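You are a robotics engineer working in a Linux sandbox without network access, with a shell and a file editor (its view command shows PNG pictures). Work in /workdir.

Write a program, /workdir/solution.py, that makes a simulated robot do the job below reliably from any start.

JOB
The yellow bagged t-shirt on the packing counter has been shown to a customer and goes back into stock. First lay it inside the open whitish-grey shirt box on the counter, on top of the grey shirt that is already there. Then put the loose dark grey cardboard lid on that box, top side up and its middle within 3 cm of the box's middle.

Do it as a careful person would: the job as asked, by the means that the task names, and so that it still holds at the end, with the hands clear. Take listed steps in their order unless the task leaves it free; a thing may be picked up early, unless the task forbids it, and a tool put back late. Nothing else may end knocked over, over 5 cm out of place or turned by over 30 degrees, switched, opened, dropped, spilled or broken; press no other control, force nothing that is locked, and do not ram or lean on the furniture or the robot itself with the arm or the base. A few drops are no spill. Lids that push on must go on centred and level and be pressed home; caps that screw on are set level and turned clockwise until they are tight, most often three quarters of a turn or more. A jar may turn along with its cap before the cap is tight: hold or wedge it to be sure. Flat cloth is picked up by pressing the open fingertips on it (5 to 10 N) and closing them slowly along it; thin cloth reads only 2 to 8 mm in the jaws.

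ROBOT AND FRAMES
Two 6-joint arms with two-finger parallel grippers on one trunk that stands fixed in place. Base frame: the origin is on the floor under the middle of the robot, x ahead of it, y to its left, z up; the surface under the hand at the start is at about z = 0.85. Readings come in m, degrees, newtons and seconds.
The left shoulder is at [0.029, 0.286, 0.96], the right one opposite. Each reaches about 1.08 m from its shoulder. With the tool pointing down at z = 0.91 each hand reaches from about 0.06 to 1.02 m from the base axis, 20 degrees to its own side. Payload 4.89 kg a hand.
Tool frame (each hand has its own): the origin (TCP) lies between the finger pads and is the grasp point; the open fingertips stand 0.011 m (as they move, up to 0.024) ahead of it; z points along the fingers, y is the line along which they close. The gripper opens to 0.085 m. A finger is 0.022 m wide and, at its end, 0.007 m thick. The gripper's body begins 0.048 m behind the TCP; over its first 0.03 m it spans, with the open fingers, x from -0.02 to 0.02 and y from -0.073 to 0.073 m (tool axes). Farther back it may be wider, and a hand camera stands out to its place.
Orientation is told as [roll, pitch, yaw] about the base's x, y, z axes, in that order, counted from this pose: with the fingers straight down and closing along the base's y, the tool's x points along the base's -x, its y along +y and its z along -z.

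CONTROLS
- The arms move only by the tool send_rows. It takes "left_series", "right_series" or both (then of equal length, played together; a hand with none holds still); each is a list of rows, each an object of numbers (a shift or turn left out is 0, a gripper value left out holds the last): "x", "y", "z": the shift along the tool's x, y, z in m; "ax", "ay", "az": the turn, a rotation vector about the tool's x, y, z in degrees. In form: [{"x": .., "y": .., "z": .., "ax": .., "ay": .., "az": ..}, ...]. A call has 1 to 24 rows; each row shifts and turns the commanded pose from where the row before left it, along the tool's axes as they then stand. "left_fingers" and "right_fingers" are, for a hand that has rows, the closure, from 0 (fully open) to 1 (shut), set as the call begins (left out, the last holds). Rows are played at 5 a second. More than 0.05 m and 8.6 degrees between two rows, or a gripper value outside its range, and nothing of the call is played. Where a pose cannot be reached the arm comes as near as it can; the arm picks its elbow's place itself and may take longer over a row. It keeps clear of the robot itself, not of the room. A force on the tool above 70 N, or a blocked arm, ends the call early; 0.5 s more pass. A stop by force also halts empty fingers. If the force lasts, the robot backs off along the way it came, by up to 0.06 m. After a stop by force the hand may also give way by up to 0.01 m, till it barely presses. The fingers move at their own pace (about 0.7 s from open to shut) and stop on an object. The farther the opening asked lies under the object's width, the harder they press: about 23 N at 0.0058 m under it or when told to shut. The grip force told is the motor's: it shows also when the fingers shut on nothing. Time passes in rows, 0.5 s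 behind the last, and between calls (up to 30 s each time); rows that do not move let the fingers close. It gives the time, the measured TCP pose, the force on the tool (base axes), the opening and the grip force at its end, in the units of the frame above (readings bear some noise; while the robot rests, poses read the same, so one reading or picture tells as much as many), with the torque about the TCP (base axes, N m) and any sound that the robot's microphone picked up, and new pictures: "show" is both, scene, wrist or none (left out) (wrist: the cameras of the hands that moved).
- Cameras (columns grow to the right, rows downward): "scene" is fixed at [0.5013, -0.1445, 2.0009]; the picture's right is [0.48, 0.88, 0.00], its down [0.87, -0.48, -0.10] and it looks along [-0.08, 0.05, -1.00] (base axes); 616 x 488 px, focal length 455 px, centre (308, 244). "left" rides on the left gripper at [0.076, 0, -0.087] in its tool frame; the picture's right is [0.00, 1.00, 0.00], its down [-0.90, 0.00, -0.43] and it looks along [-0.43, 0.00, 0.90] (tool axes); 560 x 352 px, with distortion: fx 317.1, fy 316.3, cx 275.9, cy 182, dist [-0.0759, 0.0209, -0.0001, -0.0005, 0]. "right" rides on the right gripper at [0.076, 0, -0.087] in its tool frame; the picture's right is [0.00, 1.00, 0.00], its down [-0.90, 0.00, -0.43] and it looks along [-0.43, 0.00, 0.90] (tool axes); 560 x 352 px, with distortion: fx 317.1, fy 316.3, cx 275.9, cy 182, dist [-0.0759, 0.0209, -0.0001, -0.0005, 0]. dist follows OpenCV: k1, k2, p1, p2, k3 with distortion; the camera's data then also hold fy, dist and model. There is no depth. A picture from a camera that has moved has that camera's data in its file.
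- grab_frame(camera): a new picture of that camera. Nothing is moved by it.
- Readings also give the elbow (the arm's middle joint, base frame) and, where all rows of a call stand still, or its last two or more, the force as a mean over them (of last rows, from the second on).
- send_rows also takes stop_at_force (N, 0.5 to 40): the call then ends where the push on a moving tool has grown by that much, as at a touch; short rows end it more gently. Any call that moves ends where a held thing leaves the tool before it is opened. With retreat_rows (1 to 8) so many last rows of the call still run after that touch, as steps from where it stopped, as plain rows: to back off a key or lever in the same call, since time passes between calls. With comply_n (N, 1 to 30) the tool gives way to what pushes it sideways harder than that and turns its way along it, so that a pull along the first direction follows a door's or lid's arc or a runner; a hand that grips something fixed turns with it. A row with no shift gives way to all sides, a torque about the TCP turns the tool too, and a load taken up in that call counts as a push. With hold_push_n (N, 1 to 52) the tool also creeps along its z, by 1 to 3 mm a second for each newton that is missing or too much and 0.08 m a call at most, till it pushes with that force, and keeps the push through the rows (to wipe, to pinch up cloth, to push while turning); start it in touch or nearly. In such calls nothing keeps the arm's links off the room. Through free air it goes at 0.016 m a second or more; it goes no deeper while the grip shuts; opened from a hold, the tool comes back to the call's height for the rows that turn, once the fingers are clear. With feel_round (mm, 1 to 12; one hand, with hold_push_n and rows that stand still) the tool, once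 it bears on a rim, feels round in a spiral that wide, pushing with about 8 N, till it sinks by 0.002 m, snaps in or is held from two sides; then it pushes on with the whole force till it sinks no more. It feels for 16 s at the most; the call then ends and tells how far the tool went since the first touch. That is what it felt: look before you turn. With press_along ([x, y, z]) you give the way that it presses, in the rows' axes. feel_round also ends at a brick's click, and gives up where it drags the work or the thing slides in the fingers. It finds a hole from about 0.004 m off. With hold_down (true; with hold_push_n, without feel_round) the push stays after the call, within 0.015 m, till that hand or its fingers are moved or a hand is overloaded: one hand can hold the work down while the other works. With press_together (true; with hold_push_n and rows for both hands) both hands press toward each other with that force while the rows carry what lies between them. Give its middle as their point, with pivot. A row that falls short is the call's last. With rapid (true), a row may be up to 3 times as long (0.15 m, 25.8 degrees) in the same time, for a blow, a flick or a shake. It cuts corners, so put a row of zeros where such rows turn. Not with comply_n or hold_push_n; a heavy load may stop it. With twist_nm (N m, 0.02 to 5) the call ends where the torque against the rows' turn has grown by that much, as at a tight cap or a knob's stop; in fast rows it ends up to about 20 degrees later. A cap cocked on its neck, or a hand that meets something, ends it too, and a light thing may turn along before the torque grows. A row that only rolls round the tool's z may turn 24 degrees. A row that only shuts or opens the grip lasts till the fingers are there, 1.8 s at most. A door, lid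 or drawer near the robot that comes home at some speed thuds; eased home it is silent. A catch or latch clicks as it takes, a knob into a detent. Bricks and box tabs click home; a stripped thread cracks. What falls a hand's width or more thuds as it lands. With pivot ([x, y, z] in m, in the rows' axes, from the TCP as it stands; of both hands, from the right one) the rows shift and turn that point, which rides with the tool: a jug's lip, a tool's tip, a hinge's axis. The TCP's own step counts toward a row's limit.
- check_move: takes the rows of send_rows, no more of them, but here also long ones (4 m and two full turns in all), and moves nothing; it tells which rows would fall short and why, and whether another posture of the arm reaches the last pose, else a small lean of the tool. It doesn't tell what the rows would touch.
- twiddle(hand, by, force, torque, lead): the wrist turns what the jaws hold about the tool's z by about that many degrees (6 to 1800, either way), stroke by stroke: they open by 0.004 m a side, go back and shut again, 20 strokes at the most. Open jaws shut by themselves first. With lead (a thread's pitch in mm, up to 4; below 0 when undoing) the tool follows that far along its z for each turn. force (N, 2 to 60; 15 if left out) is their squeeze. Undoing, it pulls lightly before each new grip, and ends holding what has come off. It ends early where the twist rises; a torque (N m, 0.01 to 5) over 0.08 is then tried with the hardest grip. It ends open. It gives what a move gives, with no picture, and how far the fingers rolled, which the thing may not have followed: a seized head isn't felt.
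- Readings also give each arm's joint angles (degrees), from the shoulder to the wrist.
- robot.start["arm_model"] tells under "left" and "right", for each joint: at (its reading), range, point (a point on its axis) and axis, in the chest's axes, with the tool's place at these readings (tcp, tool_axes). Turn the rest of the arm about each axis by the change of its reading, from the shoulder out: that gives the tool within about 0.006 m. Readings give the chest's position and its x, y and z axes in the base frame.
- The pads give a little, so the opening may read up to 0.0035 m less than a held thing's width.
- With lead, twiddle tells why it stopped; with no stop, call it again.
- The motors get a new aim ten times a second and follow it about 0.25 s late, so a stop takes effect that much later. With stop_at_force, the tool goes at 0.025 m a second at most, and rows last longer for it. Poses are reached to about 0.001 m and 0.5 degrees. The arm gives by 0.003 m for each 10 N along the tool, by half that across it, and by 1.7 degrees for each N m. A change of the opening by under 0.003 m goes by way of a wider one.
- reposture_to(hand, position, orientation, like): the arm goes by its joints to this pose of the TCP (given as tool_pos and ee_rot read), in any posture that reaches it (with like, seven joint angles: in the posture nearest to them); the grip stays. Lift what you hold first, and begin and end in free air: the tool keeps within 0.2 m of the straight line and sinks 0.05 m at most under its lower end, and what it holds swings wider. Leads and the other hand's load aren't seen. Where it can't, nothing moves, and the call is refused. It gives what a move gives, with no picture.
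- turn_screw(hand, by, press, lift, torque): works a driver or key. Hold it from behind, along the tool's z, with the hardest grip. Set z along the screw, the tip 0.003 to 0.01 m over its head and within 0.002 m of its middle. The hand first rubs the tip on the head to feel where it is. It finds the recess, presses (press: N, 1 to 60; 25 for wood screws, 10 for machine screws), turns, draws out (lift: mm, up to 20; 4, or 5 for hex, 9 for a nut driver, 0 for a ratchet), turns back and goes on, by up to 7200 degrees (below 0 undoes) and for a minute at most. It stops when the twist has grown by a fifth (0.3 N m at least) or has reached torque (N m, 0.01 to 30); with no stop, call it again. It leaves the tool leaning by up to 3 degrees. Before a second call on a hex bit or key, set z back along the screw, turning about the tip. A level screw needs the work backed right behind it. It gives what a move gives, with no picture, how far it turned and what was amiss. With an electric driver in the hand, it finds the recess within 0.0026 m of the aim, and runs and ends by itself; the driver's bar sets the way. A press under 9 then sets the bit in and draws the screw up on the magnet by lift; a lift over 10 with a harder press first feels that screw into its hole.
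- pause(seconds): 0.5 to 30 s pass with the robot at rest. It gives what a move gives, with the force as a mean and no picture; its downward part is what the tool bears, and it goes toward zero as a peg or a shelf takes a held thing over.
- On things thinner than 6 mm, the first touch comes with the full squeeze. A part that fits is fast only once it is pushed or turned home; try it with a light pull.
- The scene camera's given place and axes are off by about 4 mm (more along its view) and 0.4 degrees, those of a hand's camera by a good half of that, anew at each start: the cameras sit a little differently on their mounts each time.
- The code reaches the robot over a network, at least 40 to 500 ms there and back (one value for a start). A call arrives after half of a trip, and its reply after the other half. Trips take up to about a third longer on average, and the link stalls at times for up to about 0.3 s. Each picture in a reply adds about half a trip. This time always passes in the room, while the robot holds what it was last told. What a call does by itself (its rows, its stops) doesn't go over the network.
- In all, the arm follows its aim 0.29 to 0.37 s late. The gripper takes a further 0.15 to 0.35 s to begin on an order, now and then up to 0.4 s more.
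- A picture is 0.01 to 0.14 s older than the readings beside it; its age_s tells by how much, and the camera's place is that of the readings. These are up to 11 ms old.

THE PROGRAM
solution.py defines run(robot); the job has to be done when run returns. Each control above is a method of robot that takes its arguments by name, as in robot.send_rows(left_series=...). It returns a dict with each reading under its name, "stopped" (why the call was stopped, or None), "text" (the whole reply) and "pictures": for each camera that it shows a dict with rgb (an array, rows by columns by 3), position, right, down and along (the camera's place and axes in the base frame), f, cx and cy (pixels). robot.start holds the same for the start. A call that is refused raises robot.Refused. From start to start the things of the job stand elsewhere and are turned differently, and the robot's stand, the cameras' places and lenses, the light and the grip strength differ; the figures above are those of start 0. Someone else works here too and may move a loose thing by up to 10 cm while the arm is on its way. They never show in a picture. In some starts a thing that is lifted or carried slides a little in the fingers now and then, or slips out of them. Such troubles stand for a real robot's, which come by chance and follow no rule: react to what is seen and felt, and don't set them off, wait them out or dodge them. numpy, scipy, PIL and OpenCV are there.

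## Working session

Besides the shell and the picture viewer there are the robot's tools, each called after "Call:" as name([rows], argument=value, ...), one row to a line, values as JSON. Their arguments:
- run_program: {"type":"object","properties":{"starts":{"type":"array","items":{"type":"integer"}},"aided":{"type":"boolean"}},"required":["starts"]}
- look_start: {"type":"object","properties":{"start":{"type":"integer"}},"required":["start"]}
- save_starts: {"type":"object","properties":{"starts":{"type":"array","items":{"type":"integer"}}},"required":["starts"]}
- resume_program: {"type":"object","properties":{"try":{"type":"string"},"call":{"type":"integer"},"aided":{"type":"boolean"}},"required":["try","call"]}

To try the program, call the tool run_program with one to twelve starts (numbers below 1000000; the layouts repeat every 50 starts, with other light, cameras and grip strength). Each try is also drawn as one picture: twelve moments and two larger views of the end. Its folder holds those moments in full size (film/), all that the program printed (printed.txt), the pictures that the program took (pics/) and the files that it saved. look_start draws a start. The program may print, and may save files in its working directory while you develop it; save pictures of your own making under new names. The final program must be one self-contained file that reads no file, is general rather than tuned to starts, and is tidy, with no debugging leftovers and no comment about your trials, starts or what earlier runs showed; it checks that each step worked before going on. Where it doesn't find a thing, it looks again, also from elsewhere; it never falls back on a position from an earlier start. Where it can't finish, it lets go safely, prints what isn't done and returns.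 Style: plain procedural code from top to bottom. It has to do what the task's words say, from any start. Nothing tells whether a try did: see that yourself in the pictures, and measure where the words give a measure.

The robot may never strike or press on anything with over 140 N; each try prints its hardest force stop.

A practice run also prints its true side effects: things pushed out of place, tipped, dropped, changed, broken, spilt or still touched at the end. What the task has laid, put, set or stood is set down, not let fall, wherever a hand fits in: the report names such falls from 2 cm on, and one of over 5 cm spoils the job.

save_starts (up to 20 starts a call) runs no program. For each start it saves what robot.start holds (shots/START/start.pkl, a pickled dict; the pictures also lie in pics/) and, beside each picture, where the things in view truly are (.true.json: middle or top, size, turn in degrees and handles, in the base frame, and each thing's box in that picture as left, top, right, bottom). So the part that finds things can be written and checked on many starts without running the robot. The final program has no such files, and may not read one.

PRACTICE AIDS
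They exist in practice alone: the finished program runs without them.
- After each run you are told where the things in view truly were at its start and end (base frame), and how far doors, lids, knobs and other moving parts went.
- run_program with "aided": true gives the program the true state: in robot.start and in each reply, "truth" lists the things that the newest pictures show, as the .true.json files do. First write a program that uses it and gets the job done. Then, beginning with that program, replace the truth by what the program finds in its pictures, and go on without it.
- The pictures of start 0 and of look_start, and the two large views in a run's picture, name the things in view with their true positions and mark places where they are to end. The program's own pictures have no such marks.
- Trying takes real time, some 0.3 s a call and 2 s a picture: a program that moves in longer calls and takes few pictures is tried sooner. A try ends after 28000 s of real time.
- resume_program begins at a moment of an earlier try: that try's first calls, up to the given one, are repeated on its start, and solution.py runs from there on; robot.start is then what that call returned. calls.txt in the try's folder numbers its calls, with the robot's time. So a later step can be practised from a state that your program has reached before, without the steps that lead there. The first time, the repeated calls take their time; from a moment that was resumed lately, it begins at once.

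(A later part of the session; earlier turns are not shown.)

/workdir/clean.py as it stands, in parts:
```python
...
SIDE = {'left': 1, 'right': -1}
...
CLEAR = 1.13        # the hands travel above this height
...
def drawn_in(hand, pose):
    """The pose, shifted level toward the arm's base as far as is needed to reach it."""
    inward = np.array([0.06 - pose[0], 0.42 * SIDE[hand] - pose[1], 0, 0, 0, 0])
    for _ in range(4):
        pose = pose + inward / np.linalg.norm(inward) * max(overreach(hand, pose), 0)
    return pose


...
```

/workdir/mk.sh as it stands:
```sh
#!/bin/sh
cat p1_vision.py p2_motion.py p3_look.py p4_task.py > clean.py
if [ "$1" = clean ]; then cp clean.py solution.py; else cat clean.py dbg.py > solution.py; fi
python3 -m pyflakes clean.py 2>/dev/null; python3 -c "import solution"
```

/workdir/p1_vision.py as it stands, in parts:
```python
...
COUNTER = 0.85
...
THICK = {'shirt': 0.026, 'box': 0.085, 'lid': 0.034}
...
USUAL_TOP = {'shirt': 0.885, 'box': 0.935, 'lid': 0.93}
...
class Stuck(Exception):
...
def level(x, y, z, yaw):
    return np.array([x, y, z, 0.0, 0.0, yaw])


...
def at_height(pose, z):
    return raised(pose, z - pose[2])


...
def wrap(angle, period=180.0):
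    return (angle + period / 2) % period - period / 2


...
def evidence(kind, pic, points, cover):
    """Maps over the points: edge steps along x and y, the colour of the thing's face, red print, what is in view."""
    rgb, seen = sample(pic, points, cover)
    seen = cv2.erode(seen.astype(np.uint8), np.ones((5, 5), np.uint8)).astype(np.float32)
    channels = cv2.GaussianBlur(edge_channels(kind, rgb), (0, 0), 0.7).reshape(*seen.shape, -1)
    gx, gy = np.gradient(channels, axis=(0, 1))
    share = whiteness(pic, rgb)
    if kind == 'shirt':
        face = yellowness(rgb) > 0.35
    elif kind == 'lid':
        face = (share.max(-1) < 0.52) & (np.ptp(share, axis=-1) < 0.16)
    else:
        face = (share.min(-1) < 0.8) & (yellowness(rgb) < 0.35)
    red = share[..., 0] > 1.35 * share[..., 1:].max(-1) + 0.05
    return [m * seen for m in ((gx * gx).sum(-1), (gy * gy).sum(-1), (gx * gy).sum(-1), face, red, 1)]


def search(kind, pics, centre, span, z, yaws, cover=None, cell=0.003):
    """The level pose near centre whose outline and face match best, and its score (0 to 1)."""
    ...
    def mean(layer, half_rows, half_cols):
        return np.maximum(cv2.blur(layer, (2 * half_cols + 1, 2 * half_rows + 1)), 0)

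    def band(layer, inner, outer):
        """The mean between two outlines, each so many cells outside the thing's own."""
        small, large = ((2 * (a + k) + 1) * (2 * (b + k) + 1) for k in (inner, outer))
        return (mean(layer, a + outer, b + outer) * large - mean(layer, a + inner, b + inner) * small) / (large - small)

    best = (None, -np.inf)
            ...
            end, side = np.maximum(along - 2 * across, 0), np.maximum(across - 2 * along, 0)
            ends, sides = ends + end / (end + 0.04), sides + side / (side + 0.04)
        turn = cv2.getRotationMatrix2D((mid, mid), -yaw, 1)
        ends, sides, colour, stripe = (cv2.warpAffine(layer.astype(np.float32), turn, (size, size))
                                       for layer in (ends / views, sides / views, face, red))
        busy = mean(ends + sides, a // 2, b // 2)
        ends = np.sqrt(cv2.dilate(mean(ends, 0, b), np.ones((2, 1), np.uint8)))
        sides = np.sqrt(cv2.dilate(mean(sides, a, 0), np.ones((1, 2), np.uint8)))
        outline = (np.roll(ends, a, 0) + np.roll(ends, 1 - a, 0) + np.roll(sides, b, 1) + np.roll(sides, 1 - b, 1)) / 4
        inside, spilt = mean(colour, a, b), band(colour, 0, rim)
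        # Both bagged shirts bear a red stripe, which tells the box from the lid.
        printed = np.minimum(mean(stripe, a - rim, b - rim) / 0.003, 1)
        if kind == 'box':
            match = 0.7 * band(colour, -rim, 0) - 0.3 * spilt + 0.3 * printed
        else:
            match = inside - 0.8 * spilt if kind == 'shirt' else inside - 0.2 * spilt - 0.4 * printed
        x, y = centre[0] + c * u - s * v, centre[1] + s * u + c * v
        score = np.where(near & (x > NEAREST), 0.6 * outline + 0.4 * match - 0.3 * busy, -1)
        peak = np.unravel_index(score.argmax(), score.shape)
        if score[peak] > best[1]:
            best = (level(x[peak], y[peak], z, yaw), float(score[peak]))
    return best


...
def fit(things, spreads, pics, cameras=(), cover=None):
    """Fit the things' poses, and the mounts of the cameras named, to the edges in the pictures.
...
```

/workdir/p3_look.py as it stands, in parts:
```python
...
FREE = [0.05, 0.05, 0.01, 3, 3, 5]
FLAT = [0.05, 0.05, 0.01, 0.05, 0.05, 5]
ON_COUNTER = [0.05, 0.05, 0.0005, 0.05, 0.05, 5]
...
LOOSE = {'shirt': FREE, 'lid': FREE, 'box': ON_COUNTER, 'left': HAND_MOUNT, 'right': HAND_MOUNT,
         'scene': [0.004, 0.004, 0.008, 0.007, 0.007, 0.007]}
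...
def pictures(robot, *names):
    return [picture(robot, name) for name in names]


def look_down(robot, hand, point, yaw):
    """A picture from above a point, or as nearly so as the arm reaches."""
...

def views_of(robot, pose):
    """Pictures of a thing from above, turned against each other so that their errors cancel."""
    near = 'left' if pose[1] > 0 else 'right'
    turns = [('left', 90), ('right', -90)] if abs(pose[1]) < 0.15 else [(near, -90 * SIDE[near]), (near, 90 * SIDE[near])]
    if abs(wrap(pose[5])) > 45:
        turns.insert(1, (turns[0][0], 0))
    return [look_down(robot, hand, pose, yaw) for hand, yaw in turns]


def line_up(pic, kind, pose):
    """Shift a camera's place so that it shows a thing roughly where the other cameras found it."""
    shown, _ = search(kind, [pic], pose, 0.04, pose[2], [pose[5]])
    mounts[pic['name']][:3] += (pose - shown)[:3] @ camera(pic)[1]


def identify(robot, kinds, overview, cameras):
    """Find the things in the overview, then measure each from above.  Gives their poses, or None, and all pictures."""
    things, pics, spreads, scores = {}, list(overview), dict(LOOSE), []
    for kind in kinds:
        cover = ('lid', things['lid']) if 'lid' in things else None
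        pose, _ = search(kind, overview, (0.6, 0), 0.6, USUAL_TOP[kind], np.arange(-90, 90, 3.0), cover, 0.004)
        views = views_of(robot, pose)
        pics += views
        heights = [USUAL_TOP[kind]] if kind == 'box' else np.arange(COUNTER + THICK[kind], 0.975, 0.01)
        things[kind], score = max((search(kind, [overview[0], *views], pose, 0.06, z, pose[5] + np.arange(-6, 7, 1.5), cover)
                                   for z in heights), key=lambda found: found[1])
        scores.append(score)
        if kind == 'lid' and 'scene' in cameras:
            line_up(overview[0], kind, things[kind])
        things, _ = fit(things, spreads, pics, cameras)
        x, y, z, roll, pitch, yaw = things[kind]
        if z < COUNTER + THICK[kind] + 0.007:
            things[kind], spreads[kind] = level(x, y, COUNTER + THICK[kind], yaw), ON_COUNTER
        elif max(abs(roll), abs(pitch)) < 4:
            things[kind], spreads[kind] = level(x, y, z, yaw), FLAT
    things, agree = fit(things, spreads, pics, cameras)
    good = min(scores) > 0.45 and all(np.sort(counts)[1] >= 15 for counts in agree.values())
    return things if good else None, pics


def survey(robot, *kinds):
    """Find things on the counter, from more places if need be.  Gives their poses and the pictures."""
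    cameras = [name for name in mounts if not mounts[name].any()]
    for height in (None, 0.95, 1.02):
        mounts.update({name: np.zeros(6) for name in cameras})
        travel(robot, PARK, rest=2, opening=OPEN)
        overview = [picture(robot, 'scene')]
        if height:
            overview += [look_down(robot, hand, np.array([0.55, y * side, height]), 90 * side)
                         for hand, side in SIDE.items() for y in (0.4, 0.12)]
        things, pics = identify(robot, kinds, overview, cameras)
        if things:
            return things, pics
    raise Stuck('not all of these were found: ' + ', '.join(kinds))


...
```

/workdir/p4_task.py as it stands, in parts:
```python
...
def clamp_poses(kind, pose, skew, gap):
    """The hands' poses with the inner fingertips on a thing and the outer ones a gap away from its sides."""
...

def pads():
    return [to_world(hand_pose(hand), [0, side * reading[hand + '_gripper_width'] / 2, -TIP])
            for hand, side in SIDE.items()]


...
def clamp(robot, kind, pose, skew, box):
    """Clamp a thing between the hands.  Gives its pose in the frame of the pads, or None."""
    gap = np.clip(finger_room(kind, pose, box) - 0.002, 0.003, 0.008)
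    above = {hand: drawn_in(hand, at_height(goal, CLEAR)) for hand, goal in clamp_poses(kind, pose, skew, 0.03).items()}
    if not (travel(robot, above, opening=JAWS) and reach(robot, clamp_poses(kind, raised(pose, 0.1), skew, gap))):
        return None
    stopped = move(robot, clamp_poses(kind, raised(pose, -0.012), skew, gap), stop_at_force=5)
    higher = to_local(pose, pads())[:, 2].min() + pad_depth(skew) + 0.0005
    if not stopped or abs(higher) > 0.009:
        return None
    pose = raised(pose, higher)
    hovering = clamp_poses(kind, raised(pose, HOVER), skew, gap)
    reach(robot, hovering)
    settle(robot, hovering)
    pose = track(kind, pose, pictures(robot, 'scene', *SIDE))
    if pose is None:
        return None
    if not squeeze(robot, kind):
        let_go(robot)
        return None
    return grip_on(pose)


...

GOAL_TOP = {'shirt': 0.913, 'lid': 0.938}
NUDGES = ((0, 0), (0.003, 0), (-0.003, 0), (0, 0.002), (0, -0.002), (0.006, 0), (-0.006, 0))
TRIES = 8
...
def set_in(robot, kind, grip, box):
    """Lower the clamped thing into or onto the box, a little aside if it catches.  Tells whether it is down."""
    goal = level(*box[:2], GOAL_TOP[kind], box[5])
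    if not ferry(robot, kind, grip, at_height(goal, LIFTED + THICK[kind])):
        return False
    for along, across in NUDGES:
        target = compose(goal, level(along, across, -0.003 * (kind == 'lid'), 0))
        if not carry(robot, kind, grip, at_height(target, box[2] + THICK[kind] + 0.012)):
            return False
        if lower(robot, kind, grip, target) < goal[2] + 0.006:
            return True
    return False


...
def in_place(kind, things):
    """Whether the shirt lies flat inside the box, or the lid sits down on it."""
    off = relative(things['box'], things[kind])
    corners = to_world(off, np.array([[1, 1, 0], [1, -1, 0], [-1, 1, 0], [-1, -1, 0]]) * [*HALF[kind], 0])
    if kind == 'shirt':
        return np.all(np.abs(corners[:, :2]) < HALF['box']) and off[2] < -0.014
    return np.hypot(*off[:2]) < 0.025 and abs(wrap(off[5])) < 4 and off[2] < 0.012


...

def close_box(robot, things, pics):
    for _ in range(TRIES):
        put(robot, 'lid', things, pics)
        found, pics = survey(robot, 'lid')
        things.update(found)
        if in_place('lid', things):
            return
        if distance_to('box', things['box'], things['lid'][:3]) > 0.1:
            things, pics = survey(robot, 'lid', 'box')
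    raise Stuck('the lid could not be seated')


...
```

```bash
cd /workdir && cat > /tmp/a.py <<'E'
import re,glob,numpy as np
S={}
for f in glob.glob('/workdir/runs/02[2-4]*/log.txt'):
    L=open(f).read().split('\n');n0=0
    for i,l in enumerate(L):
        m=re.search(r'search 0.6 (\w+)\[',l)
        if 'SURVEY' in l: n0+=1
        if m and m[1]!='box':
            n=re.search(m[1]+r'\[(.*?) tilt(\d+)',L[i+1])
            if n:
                b=np.array(n[1].replace('|','').split(),float)
                if n[2]=='0': S.setdefault((m[1],n0==0),[]).append(b[2:5])
                elif int(n[2])<5: print(f[14:26],b,n[2])
np.set_printoptions(precision=2,suppress=True)
for k,v in S.items(): v=np.array(v);print(k,len(v),'rms z,roll,pitch',np.sqrt((v**2).mean(0)),'max',np.abs(v).max(0))
E
python3 /tmp/a.py; sed -n '/FAULT/,$p' runs/024_start30/log.txt | sed -n '/plan_grip/,/put ->/p' | head -22 | cut -c1-170
```

```text
024_start30/ [-1.6  0.6  0.5  3.7 -0.5  0.2] 3
024_start30/ [-1.4  0.1  0.5  3.7 -0.5  0.1] 3
024_start30/ [-1.5  0.6  0.3  3.6 -0.5 -0. ] 3
024_start30/ [-1.6 -0.1  0.1  3.6 -0.4  0. ] 3
024_start30/ [-1.6 -0.1  0.   3.6 -0.5  0. ] 3
024_start30/ [-1.7  0.3  0.3  3.5 -0.4 -0. ] 3
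024_start30/ [-1.8  0.2  0.3  3.5 -0.3 -0. ] 3
024_start30/ [-1.1  0.2  0.7  3.3 -0.5 -0.1] 3
024_start30/ [-1.4  0.2  0.4  3.4 -0.5 -0.1] 3
024_start30/ [-1.5  0.4  0.5  3.3 -0.4 -0.2] 3
024_start30/ [-1.4  0.3  0.3  3.2 -0.5 -0.2] 3
024_start30/ [-1.9 -0.4 -0.3  3.2 -1.1  0.3] 3
024_start30/ [-1.9 -0.3 -0.4  3.2 -1.1  0.3] 3
('lid', True) 18 rms z,roll,pitch [3.13 1.29 0.3 ] max [5.9 2.1 0.8]
('shirt', True) 18 rms z,roll,pitch [1.63 2.11 0.65] max [2.5 3.3 1.3]
('lid', False) 60 rms z,roll,pitch [1.91 0.74 0.26] max [4.  2.  0.5]
('shirt', False) 39 rms z,roll,pitch [3.74 1.81 0.47] max [6.7 2.8 1.1]
 262.1 plan_grip -> 0.6002 -0.1557 0.9627 -0.0 -0.0 0.1 skew 0 F 0.1 0.4 half 0.4544
 277.8     . 0.6002 -0.1549 0.9529 0.5 -0.2 0.2 F -0.2 0.5 half 0.1265 dz 2.2 lean 12.5 12.0 [0. 0. 0.] [0. 0. 0.]
 277.8 STOP stopped in row 3 (left hand): the force on the tool changed  {'left': '0.5997 -0.0537 0.9788 -12.5 -0.2 0.1', 'right': '0.6004 -0.2557 0.9764 12.0 -0.3 0.3'} 
 278.7     . 0.6001 -0.1554 0.9574 0.0 0.1 0.1 F 0.1 0.9 half 0.1262 dz 0.1 lean 11.9 12.0 [-0.1  0.3  0.1] [0.1 0.3 0.1]
 278.7 track lid[-0.8 3.3 1.8 | -0.0 -0.0 0.1 tilt3]
 278.7   search 0.007 lid[2.2 6.4 1.8 | 0.0 0.0 0.1 tilt3] 0.69
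 278.7   search 0.11 lid[2.2 6.4 1.8 | 0.0 0.0 0.1 tilt3] 0.69
 278.7   fit lid[-1.0 3.8 1.5 | 0.0 -0.0 0.2 tilt3][28 28 13 27]
 281.6     . 0.6003 -0.1557 0.9574 -0.0 0.1 -0.1 F -0.0 0.4 half 0.1222 dz -0.0 lean 11.9 12.0 [ 0.4 -0.1  0.1] [-0.1 -0.   0.2]
 282.9     . 0.6006 -0.1558 0.9574 -0.1 0.1 0.0 F 0.1 0.8 half 0.1179 dz -0.5 lean 11.9 12.0 [ 0.5 -0.4 -0.2] [0.4 0.2 0.4]
 284.4     . 0.6007 -0.1554 0.9577 -0.1 0.1 -0.0 F 0.2 1.5 half 0.1143 dz -0.6 lean 11.9 11.9 [0.7 0.4 0. ] [0.4 0.2 0.7]
 285.8     . 0.6006 -0.1553 0.9577 -0.2 0.0 -0.2 F 2.0 2.2 half 0.1113 dz -0.6 lean 11.7 11.8 [1.  1.2 0. ] [-0.1 -0.6  0.7]
 286.9     . 0.6005 -0.1557 0.9577 -0.2 0.1 -0.2 F 0.3 -0.1 half 0.1114 dz -0.6 lean 11.9 12.0 [ 1.  -0.1  0. ] [-0.2 -0.2  0.7]
 289.4     . 0.6005 -0.1560 1.0065 -0.1 0.0 -0.1 F -0.4 -1.2 half 0.1221 dz -0.6 lean 11.9 12.0 [ 0.9 -0.2 -0.1] [-0.  -0.4  0.7]
 289.4 let_go -> None F -0.4 -1.2 half 0.1221
 289.4 clamp -> None F -0.4 -1.2 half 0.1221
 289.4 put -> None F -0.4 -1.2 half 0.1221
 310.1 plan_grip -> 0.6001 -0.1581 0.9630 0.0 -0.0 0.0 skew 0 F -0.1 0.1 half 0.4535
 325.9     . 0.5995 -0.1587 0.9538 0.2 0.1 -0.2 F 0.6 0.9 half 0.1260 dz 1.0 lean 11.9 11.8 [0. 0. 0.] [0. 0. 0.]
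 325.9 STOP stopped in row 3 (left hand): the force on the tool changed  {'left': '0.5999 -0.0584 0.9788 -11.9 0.1 0.0', 'right': '0.5992 -0.2589 0.9778 11.8 0.1 -0.2'} [
 326.8     . 0.6000 -0.1581 0.9585 0.1 0.2 0.1 F 0.2 0.3 half 0.1265 dz 0.3 lean 11.7 12.3 [-0.4  0.2 -0.3] [ 0.2 -0.3 -0.2]
 326.8 track lid[-0.9 2.9 3.3 | 0.0 -0.0 0.0 tilt3]
```

```bash
cd /workdir && python3 - <<'E'
s=open('p3_look.py').read()
a=s.index('def views_of');b=s.index('def line_up')
s=s[:a]+'''def views_of(robot, pose):
    """Pictures of a thing from above, turned against each other so that their errors cancel."""
    if abs(pose[1]) < 0.15:
        turns = [('left', 90), ('right', -90)]
    else:
        hand = 'left' if pose[1] > 0 else 'right'
        turns = [(hand, -90 * SIDE[hand]), (hand, 90 * SIDE[hand])]
    if abs(wrap(pose[5])) > 45:
        turns.insert(1, (turns[0][0], 0))
    return [look_down(robot, hand, pose, yaw) for hand, yaw in turns]


'''+s[b:]
a=s.index('def identify');b=s.index('def survey')
s=s[:a]+'''def resting(kind, pose):
    """A fitted pose without the tilt that is only noise, and how far it may still be off."""
    x, y, z, roll, pitch, yaw = pose
    if z < COUNTER + THICK[kind] + 0.007:
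        return level(x, y, COUNTER + THICK[kind], yaw), ON_COUNTER
    over_rim = z > USUAL_TOP['box'] + 0.012
    if max(abs(roll), abs(pitch)) < (1.5 if over_rim else 4):
        return level(x, y, z, yaw), FLAT
    return pose, FREE


def identify(robot, kinds, overview, cameras):
    """Find things in the overview, then measure each from above.  Gives their poses, or None, and all pictures."""
    things, pics, spreads, scores = {}, list(overview), dict(LOOSE), []
    for kind in kinds:
        cover = ('lid', things['lid']) if 'lid' in things else None
        pose, _ = search(kind, overview, (0.6, 0), 0.6, USUAL_TOP[kind], np.arange(-90, 90, 3.0), cover, 0.004)
        views = views_of(robot, pose)
        pics += views
        heights = [USUAL_TOP[kind]] if kind == 'box' else np.arange(COUNTER + THICK[kind], 0.975, 0.01)
        yaws = pose[5] + np.arange(-6, 7, 1.5)
        matches = [search(kind, [overview[0], *views], pose, 0.06, z, yaws, cover) for z in heights]
        things[kind], score = max(matches, key=lambda match: match[1])
        scores.append(score)
        if kind == 'lid' and 'scene' in cameras:
            line_up(overview[0], kind, things[kind])
        things, _ = fit(things, spreads, pics, cameras)
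        things[kind], spreads[kind] = resting(kind, things[kind])
    things, agree = fit(things, spreads, pics, cameras)
    good = min(scores) > 0.45 and all(np.sort(counts)[1] >= 15 for counts in agree.values())
    return things if good else None, pics


'''+s[b:]
open('p3_look.py','w').write(s)

s=open('p4_task.py').read()
s=s.replace("GOAL_TOP = {'shirt': 0.913, 'lid': 0.938}\n","SEAT = {'shirt': -0.022, 'lid': 0.003}      # how far over the box's rim a thing's top is when it is let go\n")
s=s.replace("goal = level(*box[:2], GOAL_TOP[kind], box[5])","goal = level(*box[:2], box[2] + SEAT[kind], box[5])")
s=s.replace("abs(wrap(off[5])) < 4 and off[2] < 0.012","abs(wrap(off[5])) < 4 and abs(off[2] - SEAT[kind]) < 0.009")
s=s.replace("""    above = {hand: drawn_in(hand, at_height(goal, CLEAR)) for hand, goal in clamp_poses(kind, pose, skew, 0.03).items()}
""","""    wide = clamp_poses(kind, pose, skew, 0.03)
    above = {hand: drawn_in(hand, at_height(wide[hand], CLEAR)) for hand in SIDE}
""")
s=s.replace("""def close_box(robot, things, pics):
""",'''def close_box(robot, things, pics):
    """Returns once the lid is seen to sit on the box."""
''')
s=s.replace("""def pads():
""",'''def pads():
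    """The places of the outer fingertips, left and right."""
''')
open('p4_task.py','w').write(s)
s=open('p1_vision.py').read()
s=s.replace('''"""Maps over the points: edge steps along x and y, the colour of the thing's face, red print, what is in view."""''','''"""Maps over the points: edge steps (xx, yy, xy), the colour of the thing's face, red print, what is in view."""''')
s=s.replace("""        return (mean(layer, a + outer, b + outer) * large - mean(layer, a + inner, b + inner) * small) / (large - small)
""","""        total = mean(layer, a + outer, b + outer) * large - mean(layer, a + inner, b + inner) * small
        return total / (large - small)
""")
s=s.replace("""        outline = (np.roll(ends, a, 0) + np.roll(ends, 1 - a, 0) + np.roll(sides, b, 1) + np.roll(sides, 1 - b, 1)) / 4
""","""        outline = (np.roll(ends, a, 0) + np.roll(ends, 1 - a, 0)
                   + np.roll(sides, b, 1) + np.roll(sides, 1 - b, 1)) / 4
""")
s=s.replace("""        else:
            match = inside - 0.8 * spilt if kind == 'shirt' else inside - 0.2 * spilt - 0.4 * printed
""","""        elif kind == 'lid':
            match = inside - 0.2 * spilt - 0.4 * printed
        else:
            match = inside - 0.8 * spilt
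""")
open('p1_vision.py','w').write(s)
E
./mk.sh; awk 'length>119{print FILENAME": "FNR": "length}' p[1-4]_*.py; wc -l clean.py; python3 - <<'E'
import ast,re
src=open('/workdir/clean.py').read();t=ast.parse(src)
names=[n.name for n in t.body if isinstance(n,(ast.FunctionDef,ast.ClassDef))]+[x.id for n in t.body if isinstance(n,ast.Assign) for x in n.targets]
print('unused:',[n for n in names if len(re.findall(r'\b'+n+r'\b',src))<2])
E
cat fault.py >> solution.py
```

```text
877 clean.py
unused: []
```

Call:
run_program(starts=[30], aided=true)

```text
start 30: the program ran to its end; ended at 335 s after 154 calls; force stops 0; side effects: none; picture: runs/025_start30/film.png
truly, at the start (base frame, m): bagged t-shirt middle [0.636, 0.346, 0.863], turned -100.0 degrees; dark-lidded Brindleshaw shirt box top [0.641, 0.045, 0.853], turned -96.0 degrees; dark-lidded Brindleshaw shirt box lid middle [0.58, -0.27, 0.908], turned 90.0 degrees; dark-lidded Brindleshaw shirt box middle [0.641, 0.045, 0.892], turned -96.0 degrees; bagged t-shirt middle [0.641, 0.045, 0.867], turned -96.0 degrees; black-marked Brivenn t-shirt carton middle [0.58, -0.27, 0.886], turned 90.0 degrees; lid middle [0.9, 0.25, 1.06], turned -90.0 degrees; water bottle middle [0.9, 0.25, 0.956], turned -90.0 degrees
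truly, at the end (base frame, m): dark-lidded Brindleshaw shirt box lid middle [0.642, 0.045, 0.92], turned 84.0 degrees; dark-lidded Brindleshaw shirt box middle [0.641, 0.045, 0.892], turned -96.0 degrees; shop scale tare button middle [0.556, -0.81, 0.914], slid to -0.0 (shut 0.0, open 0.002)
truly, parts that move: cash box key turns from 0 (shut) to 90 (open) degrees: 0 at the start, 0 to 0 on the way, 0 at the end; cash box lid turns from 0 (shut) to 105 (open) degrees: -0 at the start, -0 to -0 on the way, -0 at the end; top packing counter drawer slides from 0 (shut) to 488 (open) mm: 0 at the start, 0 to 0 on the way, 0 at the end; shop scale tare button slides from 0 (shut) to 2 (open) mm: -0 at the start, -0 to -0 on the way, -0 at the end
Done: the shirt is in the box and the lid is on.
```

```bash
cd /workdir && for d in runs/025_*; do echo == $d; sed -n '/FAULT/,$p' $d/log.txt | grep -E "FAULT|SURVEY|TRACK|STOP|plan_grip|slide ->|clamp -> None|box -> None|set_in" | grep -v "force on the tool changed" | sed 's/ F [-0-9].*//' | cut -c1-150 | head -12; done; ./mk.sh
```

```text
== runs/025_start30
 220.6 FAULT ('lid', 'way')
 231.4 look_at_box -> None
 254.1 SURVEY 3 lid[-1.8 0.1 -0.0 | 4.1 -0.4 -0.4 tilt3]
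 254.1 plan_grip -> 0.5992 -0.1579 0.9630 4.1 -0.4 -0.4 skew 0
 306.0 set_in -> True
 327.9 SURVEY 3 lid[-0.7 0.5 0.4 | 0.0 -0.0 -0.3 tilt0]
```

```bash
cd /workdir && tail -3 solution.py
```

```text
    open('log.txt','w')
    try: _run(robot)
    finally: pickle.dump(LOG,open('log.pkl','wb'))
```

Call:
run_program(starts=[100,102,104,105,107,110,113,126,132,136,139,112], aided=true)

```text
start 100: the program ran to its end; ended at 2696 s after 1853 calls; force stops 0; side effects: bagged t-shirt was let fall 4 cm into its place; picture: runs/026_start100/film.png
truly, at the start (base frame, m): bagged t-shirt middle [0.451, 0.286, 0.863], turned 89.0 degrees; dark-lidded Brindleshaw shirt box top [0.442, -0.024, 0.853], turned -2.0 degrees; dark-lidded Brindleshaw shirt box lid middle [0.53, -0.37, 0.908], turned 90.0 degrees; dark-lidded Brindleshaw shirt box middle [0.442, -0.024, 0.892], turned -2.0 degrees; black-marked Brivenn t-shirt carton middle [0.53, -0.37, 0.886], turned 90.0 degrees; cash box key middle [0.706, -0.509, 0.886], turned to 0.0 degrees (shut 0.0, open 90.0); lid middle [0.85, 0.15, 1.06], turned -90.0 degrees; cash box lid middle [0.791, -0.51, 0.913], turned to -0.0 degrees (shut 0.0, open 105.0); ink pad middle [0.81, -0.215, 0.858], turned -90.0 degrees; bagged t-shirt middle [0.442, -0.024, 0.867], turned -2.0 degrees; cash box middle [0.79, -0.51, 0.88], turned 90.0 degrees; water bottle middle [0.85, 0.15, 0.956], turned -90.0 degrees
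truly, at the end (base frame, m): dark-lidded Brindleshaw shirt box lid middle [0.484, -0.022, 0.934], turned 178.0 degrees; dark-lidded Brindleshaw shirt box middle [0.463, -0.021, 0.892], turned -2.0 degrees; handkerchief middle [0.529, 0.632, 0.863]; tabletop ironing board middle [0.53, 0.63, 0.856], turned 90.0 degrees
truly, parts that move: cash box key turns from 0 (shut) to 90 (open) degrees: 0 at the start, 0 to 0 on the way, 0 at the end; cash box lid turns from 0 (shut) to 105 (open) degrees: -0 at the start, -0 to -0 on the way, -0 at the end; top packing counter drawer slides from 0 (shut) to 488 (open) mm: 0 at the start, 0 to 0 on the way, 0 at the end
Not done: the shirt is in the box, but the lid is not known to be on (the lid could not be seated).

start 102: the program ran to its end; ended at 393 s after 161 calls; force stops 0; side effects: none; picture: runs/026_start102/film.png
truly, at the start (base frame, m): bagged t-shirt middle [0.432, 0.356, 0.863], turned -4.0 degrees; dark-lidded Brindleshaw shirt box top [0.537, 0.052, 0.853], turned -86.0 degrees; dark-lidded Brindleshaw shirt box lid middle [0.53, -0.27, 0.908], turned 90.0 degrees; dark-lidded Brindleshaw shirt box middle [0.537, 0.052, 0.892], turned -86.0 degrees; black-marked Brivenn t-shirt carton middle [0.53, -0.27, 0.886], turned 90.0 degrees; bagged t-shirt middle [0.537, 0.052, 0.867], turned -86.0 degrees; lid middle [0.85, 0.25, 1.06], turned -90.0 degrees; ink pad middle [0.76, -0.17, 0.858], turned -90.0 degrees; cash box key middle [0.706, -0.409, 0.886], turned to 0.0 degrees (shut 0.0, open 90.0); water bottle middle [0.85, 0.25, 0.956], turned -90.0 degrees; cash box lid middle [0.791, -0.41, 0.913], turned to -0.0 degrees (shut 0.0, open 105.0); tumbler middle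 [0.85, 0.37, 0.896], turned -90.0 degrees
truly, at the end (base frame, m): dark-lidded Brindleshaw shirt box lid middle [0.537, 0.052, 0.92], turned 94.0 degrees; dark-lidded Brindleshaw shirt box middle [0.537, 0.052, 0.892], turned -86.0 degrees; shop scale tare button middle [0.506, -0.81, 0.914], slid to -0.0 (shut 0.0, open 0.002); handkerchief middle [0.529, 0.732, 0.863]
truly, parts that move: cash box key turns from 0 (shut) to 90 (open) degrees: 0 at the start, 0 to 0 on the way, 0 at the end; cash box lid turns from 0 (shut) to 105 (open) degrees: -0 at the start, -0 to -0 on the way, -0 at the end; top packing counter drawer slides from 0 (shut) to 488 (open) mm: 0 at the start, 0 to 0 on the way, 0 at the end; shop scale tare button slides from 0 (shut) to 2 (open) mm: -0 at the start, -0 to -0 on the way, -0 at the end
Done: the shirt is in the box and the lid is on.

start 104: the program ran to its end; ended at 317 s after 128 calls; force stops 0; side effects: none; picture: runs/026_start104/film.png
truly, at the start (base frame, m): bagged t-shirt middle [0.576, 0.265, 0.863], turned 90.0 degrees; dark-lidded Brindleshaw shirt box top [0.653, -0.019, 0.853], turned -100.0 degrees; dark-lidded Brindleshaw shirt box lid middle [0.58, -0.37, 0.908], turned 90.0 degrees; dark-lidded Brindleshaw shirt box middle [0.653, -0.019, 0.892], turned -100.0 degrees; black-marked Brivenn t-shirt carton middle [0.58, -0.37, 0.886], turned 90.0 degrees; bagged t-shirt middle [0.653, -0.019, 0.867], turned -100.0 degrees; ink pad middle [0.803, -0.27, 0.858], turned -90.0 degrees; cash box key middle [0.756, -0.509, 0.886], turned to 0.0 degrees (shut 0.0, open 90.0)
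truly, at the end (base frame, m): dark-lidded Brindleshaw shirt box lid middle [0.652, -0.017, 0.92], turned 80.0 degrees; dark-lidded Brindleshaw shirt box middle [0.653, -0.019, 0.892], turned -100.0 degrees
truly, parts that move: cash box key turns from 0 (shut) to 90 (open) degrees: 0 at the start, 0 to 0 on the way, 0 at the end; cash box lid turns from 0 (shut) to 105 (open) degrees: -0 at the start, -0 to -0 on the way, -0 at the end
Done: the shirt is in the box and the lid is on.

start 105: the program ran to its end; ended at 375 s after 162 calls; force stops 0; side effects: none; picture: runs/026_start105/film.png
truly, at the start (base frame, m): bagged t-shirt middle [0.605, 0.229, 0.863], turned 86.0 degrees; dark-lidded Brindleshaw shirt box top [0.611, 0.0, 0.853], turned 90.0 degrees; dark-lidded Brindleshaw shirt box lid middle [0.53, -0.32, 0.908], turned 90.0 degrees; dark-lidded Brindleshaw shirt box middle [0.611, 0.0, 0.892], turned 90.0 degrees; black-marked Brivenn t-shirt carton middle [0.53, -0.32, 0.886], turned 90.0 degrees; cash box key middle [0.706, -0.459, 0.886], turned to 0.0 degrees (shut 0.0, open 90.0); lid middle [0.85, 0.2, 1.06], turned -90.0 degrees; cash box lid middle [0.791, -0.46, 0.913], turned to -0.0 degrees (shut 0.0, open 105.0); bagged t-shirt middle [0.611, 0.0, 0.867], turned 90.0 degrees; cash box middle [0.79, -0.46, 0.88], turned 90.0 degrees; water bottle middle [0.85, 0.2, 0.956], turned -90.0 degrees; ink pad middle [0.841, -0.22, 0.858], turned -90.0 degrees; tumbler middle [0.85, 0.32, 0.896], turned -90.0 degrees
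truly, at the end (base frame, m): dark-lidded Brindleshaw shirt box lid middle [0.612, 0.0, 0.92], turned 89.0 degrees; dark-lidded Brindleshaw shirt box middle [0.611, 0.0, 0.892], turned 90.0 degrees; shop scale tare button middle [0.507, -0.86, 0.914], slid to -0.0 (shut 0.0, open 0.002)
truly, parts that move: cash box key turns from 0 (shut) to 90 (open) degrees: 0 at the start, 0 to 0 on the way, 0 at the end; cash box lid turns from 0 (shut) to 105 (open) degrees: -0 at the start, -0 to -0 on the way, -0 at the end; top packing counter drawer slides from 0 (shut) to 488 (open) mm: 0 at the start, 0 to 0 on the way, 0 at the end; shop scale tare button slides from 0 (shut) to 2 (open) mm: -0 at the start, -0 to -0 on the way, -0 at the end
Done: the shirt is in the box and the lid is on.

start 107: the program ran to its end; ended at 454 s after 180 calls; force stops 0; side effects: none; picture: runs/026_start107/film.png
truly, at the start (base frame, m): bagged t-shirt middle [0.613, 0.308, 0.863], turned -175.0 degrees; dark-lidded Brindleshaw shirt box top [0.468, -0.052, 0.853], turned 90.0 degrees; dark-lidded Brindleshaw shirt box lid middle [0.53, -0.32, 0.908], turned 90.0 degrees; dark-lidded Brindleshaw shirt box middle [0.468, -0.052, 0.892], turned 90.0 degrees; black-marked Brivenn t-shirt carton middle [0.53, -0.32, 0.886], turned 90.0 degrees; bagged t-shirt middle [0.468, -0.052, 0.867], turned 90.0 degrees; ink pad middle [0.739, -0.22, 0.858], turned -90.0 degrees; cash box key middle [0.706, -0.459, 0.886], turned to 0.0 degrees (shut 0.0, open 90.0); cash box lid middle [0.791, -0.46, 0.913], turned to -0.0 degrees (shut 0.0, open 105.0)
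truly, at the end (base frame, m): dark-lidded Brindleshaw shirt box lid middle [0.469, -0.053, 0.92], turned 90.0 degrees; dark-lidded Brindleshaw shirt box middle [0.468, -0.053, 0.892], turned 90.0 degrees; shop scale tare button middle [0.506, -0.86, 0.914], slid to -0.0 (shut 0.0, open 0.002); handkerchief middle [0.529, 0.682, 0.863]; tabletop ironing board middle [0.53, 0.68, 0.856], turned 90.0 degrees
truly, parts that move: cash box key turns from 0 (shut) to 90 (open) degrees: 0 at the start, 0 to 0 on the way, 0 at the end; cash box lid turns from 0 (shut) to 105 (open) degrees: -0 at the start, -0 to -0 on the way, -0 at the end; top packing counter drawer slides from 0 (shut) to 488 (open) mm: 0 at the start, 0 to 0 on the way, 0 at the end; shop scale tare button slides from 0 (shut) to 2 (open) mm: -0 at the start, -0 to -0 on the way, -0 at the end
Done: the shirt is in the box and the lid is on.

start 110: the program ran to its end; ended at 378 s after 154 calls; force stops 0; side effects: none; picture: runs/026_start110/film.png
truly, at the start (base frame, m): bagged t-shirt middle [0.654, 0.299, 0.863], turned -5.0 degrees; dark-lidded Brindleshaw shirt box top [0.523, -0.02, 0.853], turned 79.0 degrees; dark-lidded Brindleshaw shirt box lid middle [0.53, -0.32, 0.908], turned 90.0 degrees; dark-lidded Brindleshaw shirt box middle [0.523, -0.02, 0.892], turned 79.0 degrees; black-marked Brivenn t-shirt carton middle [0.53, -0.32, 0.886], turned 90.0 degrees; cash box key middle [0.706, -0.459, 0.886], turned to 0.0 degrees (shut 0.0, open 90.0); cash box lid middle [0.791, -0.46, 0.913], turned to -0.0 degrees (shut 0.0, open 105.0); lid middle [0.85, 0.2, 1.06], turned -90.0 degrees; ink pad middle [0.81, -0.181, 0.858], turned -90.0 degrees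; bagged t-shirt middle [0.523, -0.02, 0.867], turned 79.0 degrees; cash box middle [0.79, -0.46, 0.88], turned 90.0 degrees; water bottle middle [0.85, 0.2, 0.956], turned -90.0 degrees
truly, at the end (base frame, m): dark-lidded Brindleshaw shirt box lid middle [0.522, -0.02, 0.92], turned 79.0 degrees; dark-lidded Brindleshaw shirt box middle [0.523, -0.02, 0.892], turned 79.0 degrees; shop scale tare button middle [0.507, -0.86, 0.914], slid to -0.0 (shut 0.0, open 0.002); handkerchief middle [0.529, 0.682, 0.863]; tabletop ironing board middle [0.53, 0.68, 0.856], turned 90.0 degrees
truly, parts that move: cash box key turns from 0 (shut) to 90 (open) degrees: 0 at the start, 0 to 0 on the way, 0 at the end; cash box lid turns from 0 (shut) to 105 (open) degrees: -0 at the start, -0 to -0 on the way, -0 at the end; top packing counter drawer slides from 0 (shut) to 488 (open) mm: 0 at the start, 0 to 0 on the way, 0 at the end; shop scale tare button slides from 0 (shut) to 2 (open) mm: -0 at the start, -0 to -0 on the way, -0 at the end
Done: the shirt is in the box and the lid is on.

start 113: the program ran to its end; ended at 509 s after 180 calls; force stops 0; side effects: none; picture: runs/026_start113/film.png
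truly, at the start (base frame, m): bagged t-shirt middle [0.57, 0.306, 0.863], turned 90.0 degrees; dark-lidded Brindleshaw shirt box top [0.605, -0.014, 0.853], turned -84.0 degrees; dark-lidded Brindleshaw shirt box lid middle [0.58, -0.37, 0.908], turned 90.0 degrees; dark-lidded Brindleshaw shirt box middle [0.605, -0.014, 0.892], turned -84.0 degrees; lid middle [0.9, 0.15, 1.06], turned -90.0 degrees; water bottle middle [0.9, 0.15, 0.956], turned -90.0 degrees; bagged t-shirt middle [0.605, -0.014, 0.867], turned -84.0 degrees; tumbler middle [0.9, 0.27, 0.896], turned -90.0 degrees; pen pot middle [0.91, 0.41, 0.899], turned -90.0 degrees
truly, at the end (base frame, m): dark-lidded Brindleshaw shirt box lid middle [0.604, -0.014, 0.92], turned 96.0 degrees; dark-lidded Brindleshaw shirt box middle [0.605, -0.014, 0.892], turned -84.0 degrees
truly, parts that move: cash box key turns from 0 (shut) to 90 (open) degrees: 0 at the start, 0 to 0 on the way, 0 at the end; cash box lid turns from 0 (shut) to 105 (open) degrees: -0 at the start, -0 to -0 on the way, -0 at the end; top packing counter drawer slides from 0 (shut) to 488 (open) mm: 0 at the start, 0 to 0 on the way, 0 at the end
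Done: the shirt is in the box and the lid is on.

start 126: the program ran to its end; ended at 409 s after 167 calls; force stops 0; side effects: none; picture: runs/026_start126/film.png
truly, at the start (base frame, m): bagged t-shirt middle [0.643, 0.273, 0.863], turned 152.0 degrees; dark-lidded Brindleshaw shirt box top [0.58, -0.039, 0.853], turned 90.0 degrees; dark-lidded Brindleshaw shirt box lid middle [0.53, -0.32, 0.908], turned 90.0 degrees; dark-lidded Brindleshaw shirt box middle [0.58, -0.039, 0.892], turned 90.0 degrees; cash box key middle [0.706, -0.459, 0.886], turned to 0.0 degrees (shut 0.0, open 90.0); black-marked Brivenn t-shirt carton middle [0.53, -0.32, 0.886], turned 90.0 degrees; cash box lid middle [0.791, -0.46, 0.913], turned to -0.0 degrees (shut 0.0, open 105.0); cash box middle [0.79, -0.46, 0.88], turned 90.0 degrees; ink pad middle [0.81, -0.259, 0.858], turned -90.0 degrees; lid middle [0.85, 0.2, 1.06], turned -90.0 degrees; water bottle middle [0.85, 0.2, 0.956], turned -90.0 degrees; bagged t-shirt middle [0.58, -0.039, 0.867], turned 90.0 degrees
truly, at the end (base frame, m): dark-lidded Brindleshaw shirt box lid middle [0.577, -0.039, 0.92], turned 90.0 degrees; dark-lidded Brindleshaw shirt box middle [0.579, -0.039, 0.892], turned 90.0 degrees; shop scale tare button middle [0.507, -0.86, 0.914], slid to -0.0 (shut 0.0, open 0.002); handkerchief middle [0.529, 0.682, 0.863]; tabletop ironing board middle [0.53, 0.68, 0.856], turned 90.0 degrees
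truly, parts that move: cash box key turns from 0 (shut) to 90 (open) degrees: 0 at the start, 0 to 0 on the way, 0 at the end; cash box lid turns from 0 (shut) to 105 (open) degrees: -0 at the start, -0 to -0 on the way, -0 at the end; top packing counter drawer slides from 0 (shut) to 488 (open) mm: 0 at the start, 0 to 0 on the way, 0 at the end; shop scale tare button slides from 0 (shut) to 2 (open) mm: -0 at the start, -0 to -0 on the way, -0 at the end
Done: the shirt is in the box and the lid is on.

start 132: the program ran to its end; ended at 380 s after 159 calls; force stops 0; side effects: box kraft was pushed out of place; picture: runs/026_start132/film.png
truly, at the start (base frame, m): bagged t-shirt middle [0.647, 0.19, 0.863], turned 91.0 degrees; dark-lidded Brindleshaw shirt box top [0.618, -0.119, 0.853], turned 90.0 degrees; dark-lidded Brindleshaw shirt box lid middle [0.58, -0.37, 0.908], turned 90.0 degrees; dark-lidded Brindleshaw shirt box middle [0.618, -0.119, 0.892], turned 90.0 degrees; bagged t-shirt middle [0.618, -0.119, 0.867], turned 90.0 degrees; cash box key middle [0.756, -0.509, 0.886], turned to 0.0 degrees (shut 0.0, open 90.0); cash box lid middle [0.841, -0.51, 0.913], turned to -0.0 degrees (shut 0.0, open 105.0); lid middle [0.9, 0.15, 1.06], turned -90.0 degrees
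truly, at the end (base frame, m): dark-lidded Brindleshaw shirt box lid middle [0.618, -0.119, 0.92], turned 90.0 degrees; dark-lidded Brindleshaw shirt box middle [0.618, -0.119, 0.892], turned 90.0 degrees
truly, parts that move: cash box key turns from 0 (shut) to 90 (open) degrees: 0 at the start, 0 to 0 on the way, 0 at the end; cash box lid turns from 0 (shut) to 105 (open) degrees: -0 at the start, -0 to -0 on the way, -0 at the end; top packing counter drawer slides from 0 (shut) to 488 (open) mm: 0 at the start, 0 to 0 on the way, 0 at the end
Done: the shirt is in the box and the lid is on.

start 136: the program ran to its end; ended at 292 s after 133 calls; force stops 0; side effects: none; picture: runs/026_start136/film.png
truly, at the start (base frame, m): bagged t-shirt middle [0.423, 0.333, 0.863], turned -176.0 degrees; dark-lidded Brindleshaw shirt box top [0.617, 0.014, 0.853], turned -96.0 degrees; dark-lidded Brindleshaw shirt box lid middle [0.53, -0.32, 0.908], turned 90.0 degrees; dark-lidded Brindleshaw shirt box middle [0.617, 0.014, 0.892], turned -96.0 degrees; black-marked Brivenn t-shirt carton middle [0.53, -0.32, 0.886], turned 90.0 degrees; lid middle [0.85, 0.2, 1.06], turned -90.0 degrees; ink pad middle [0.774, -0.22, 0.858], turned -90.0 degrees; bagged t-shirt middle [0.617, 0.014, 0.867], turned -96.0 degrees; cash box key middle [0.706, -0.459, 0.886], turned to 0.0 degrees (shut 0.0, open 90.0); water bottle middle [0.85, 0.2, 0.956], turned -90.0 degrees; cash box lid middle [0.791, -0.46, 0.913], turned to -0.0 degrees (shut 0.0, open 105.0)
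truly, at the end (base frame, m): dark-lidded Brindleshaw shirt box lid middle [0.615, 0.012, 0.92], turned 84.0 degrees; dark-lidded Brindleshaw shirt box middle [0.617, 0.012, 0.892], turned -96.0 degrees; shop scale tare button middle [0.506, -0.86, 0.914], slid to -0.0 (shut 0.0, open 0.002); handkerchief middle [0.529, 0.682, 0.863]; tabletop ironing board middle [0.53, 0.68, 0.856], turned 90.0 degrees
truly, parts that move: cash box key turns from 0 (shut) to 90 (open) degrees: 0 at the start, 0 to 0 on the way, 0 at the end; cash box lid turns from 0 (shut) to 105 (open) degrees: -0 at the start, -0 to -0 on the way, -0 at the end; top packing counter drawer slides from 0 (shut) to 488 (open) mm: 0 at the start, 0 to 0 on the way, 0 at the end; shop scale tare button slides from 0 (shut) to 2 (open) mm: -0 at the start, -0 to -0 on the way, -0 at the end
Done: the shirt is in the box and the lid is on.

start 139: the program ran to its end; ended at 398 s after 178 calls; force stops 0; side effects: none; picture: runs/026_start139/film.png
truly, at the start (base frame, m): bagged t-shirt middle [0.674, 0.363, 0.863], turned 92.0 degrees; dark-lidded Brindleshaw shirt box top [0.53, 0.012, 0.853], turned 23.0 degrees; dark-lidded Brindleshaw shirt box lid middle [0.58, -0.32, 0.908], turned 90.0 degrees; dark-lidded Brindleshaw shirt box middle [0.53, 0.012, 0.892], turned 23.0 degrees; black-marked Brivenn t-shirt carton middle [0.58, -0.32, 0.886], turned 90.0 degrees; bagged t-shirt middle [0.53, 0.012, 0.867], turned 23.0 degrees; lid middle [0.9, 0.2, 1.06], turned -90.0 degrees; water bottle middle [0.9, 0.2, 0.956], turned -90.0 degrees
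truly, at the end (base frame, m): dark-lidded Brindleshaw shirt box lid middle [0.527, 0.008, 0.92], turned 23.0 degrees; dark-lidded Brindleshaw shirt box middle [0.528, 0.01, 0.892], turned 23.0 degrees
truly, parts that move: cash box key turns from 0 (shut) to 90 (open) degrees: 0 at the start, 0 to 0 on the way, 0 at the end; cash box lid turns from 0 (shut) to 105 (open) degrees: -0 at the start, -0 to -0 on the way, -0 at the end; top packing counter drawer slides from 0 (shut) to 488 (open) mm: 0 at the start, 0 to 0 on the way, 0 at the end
Done: the shirt is in the box and the lid is on.

start 112: the program ran to its end; ended at 489 s after 182 calls; force stops 0; side effects: none; picture: runs/026_start112/film.png
truly, at the start (base frame, m): bagged t-shirt middle [0.599, 0.271, 0.863], turned -39.0 degrees; dark-lidded Brindleshaw shirt box top [0.63, -0.04, 0.853], turned 90.0 degrees; dark-lidded Brindleshaw shirt box lid middle [0.58, -0.32, 0.908], turned 90.0 degrees; dark-lidded Brindleshaw shirt box middle [0.63, -0.04, 0.892], turned 90.0 degrees; black-marked Brivenn t-shirt carton middle [0.58, -0.32, 0.886], turned 90.0 degrees; bagged t-shirt middle [0.63, -0.04, 0.867], turned 90.0 degrees; cash box key middle [0.756, -0.459, 0.886], turned to 0.0 degrees (shut 0.0, open 90.0); lid middle [0.9, 0.2, 1.06], turned -90.0 degrees; ink pad middle [0.86, -0.26, 0.858], turned -90.0 degrees; cash box lid middle [0.841, -0.46, 0.913], turned to -0.0 degrees (shut 0.0, open 105.0); water bottle middle [0.9, 0.2, 0.956], turned -90.0 degrees; cash box middle [0.84, -0.46, 0.88], turned 90.0 degrees
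truly, at the end (base frame, m): dark-lidded Brindleshaw shirt box lid middle [0.63, -0.038, 0.92], turned 90.0 degrees; dark-lidded Brindleshaw shirt box middle [0.63, -0.037, 0.892], turned 90.0 degrees
truly, parts that move: cash box key turns from 0 (shut) to 90 (open) degrees: 0 at the start, 0 to 0 on the way, 0 at the end; cash box lid turns from 0 (shut) to 105 (open) degrees: -0 at the start, -0 to -0 on the way, -0 at the end; top packing counter drawer slides from 0 (shut) to 488 (open) mm: 0 at the start, 0 to 0 on the way, 0 at the end
Done: the shirt is in the box and the lid is on.
```

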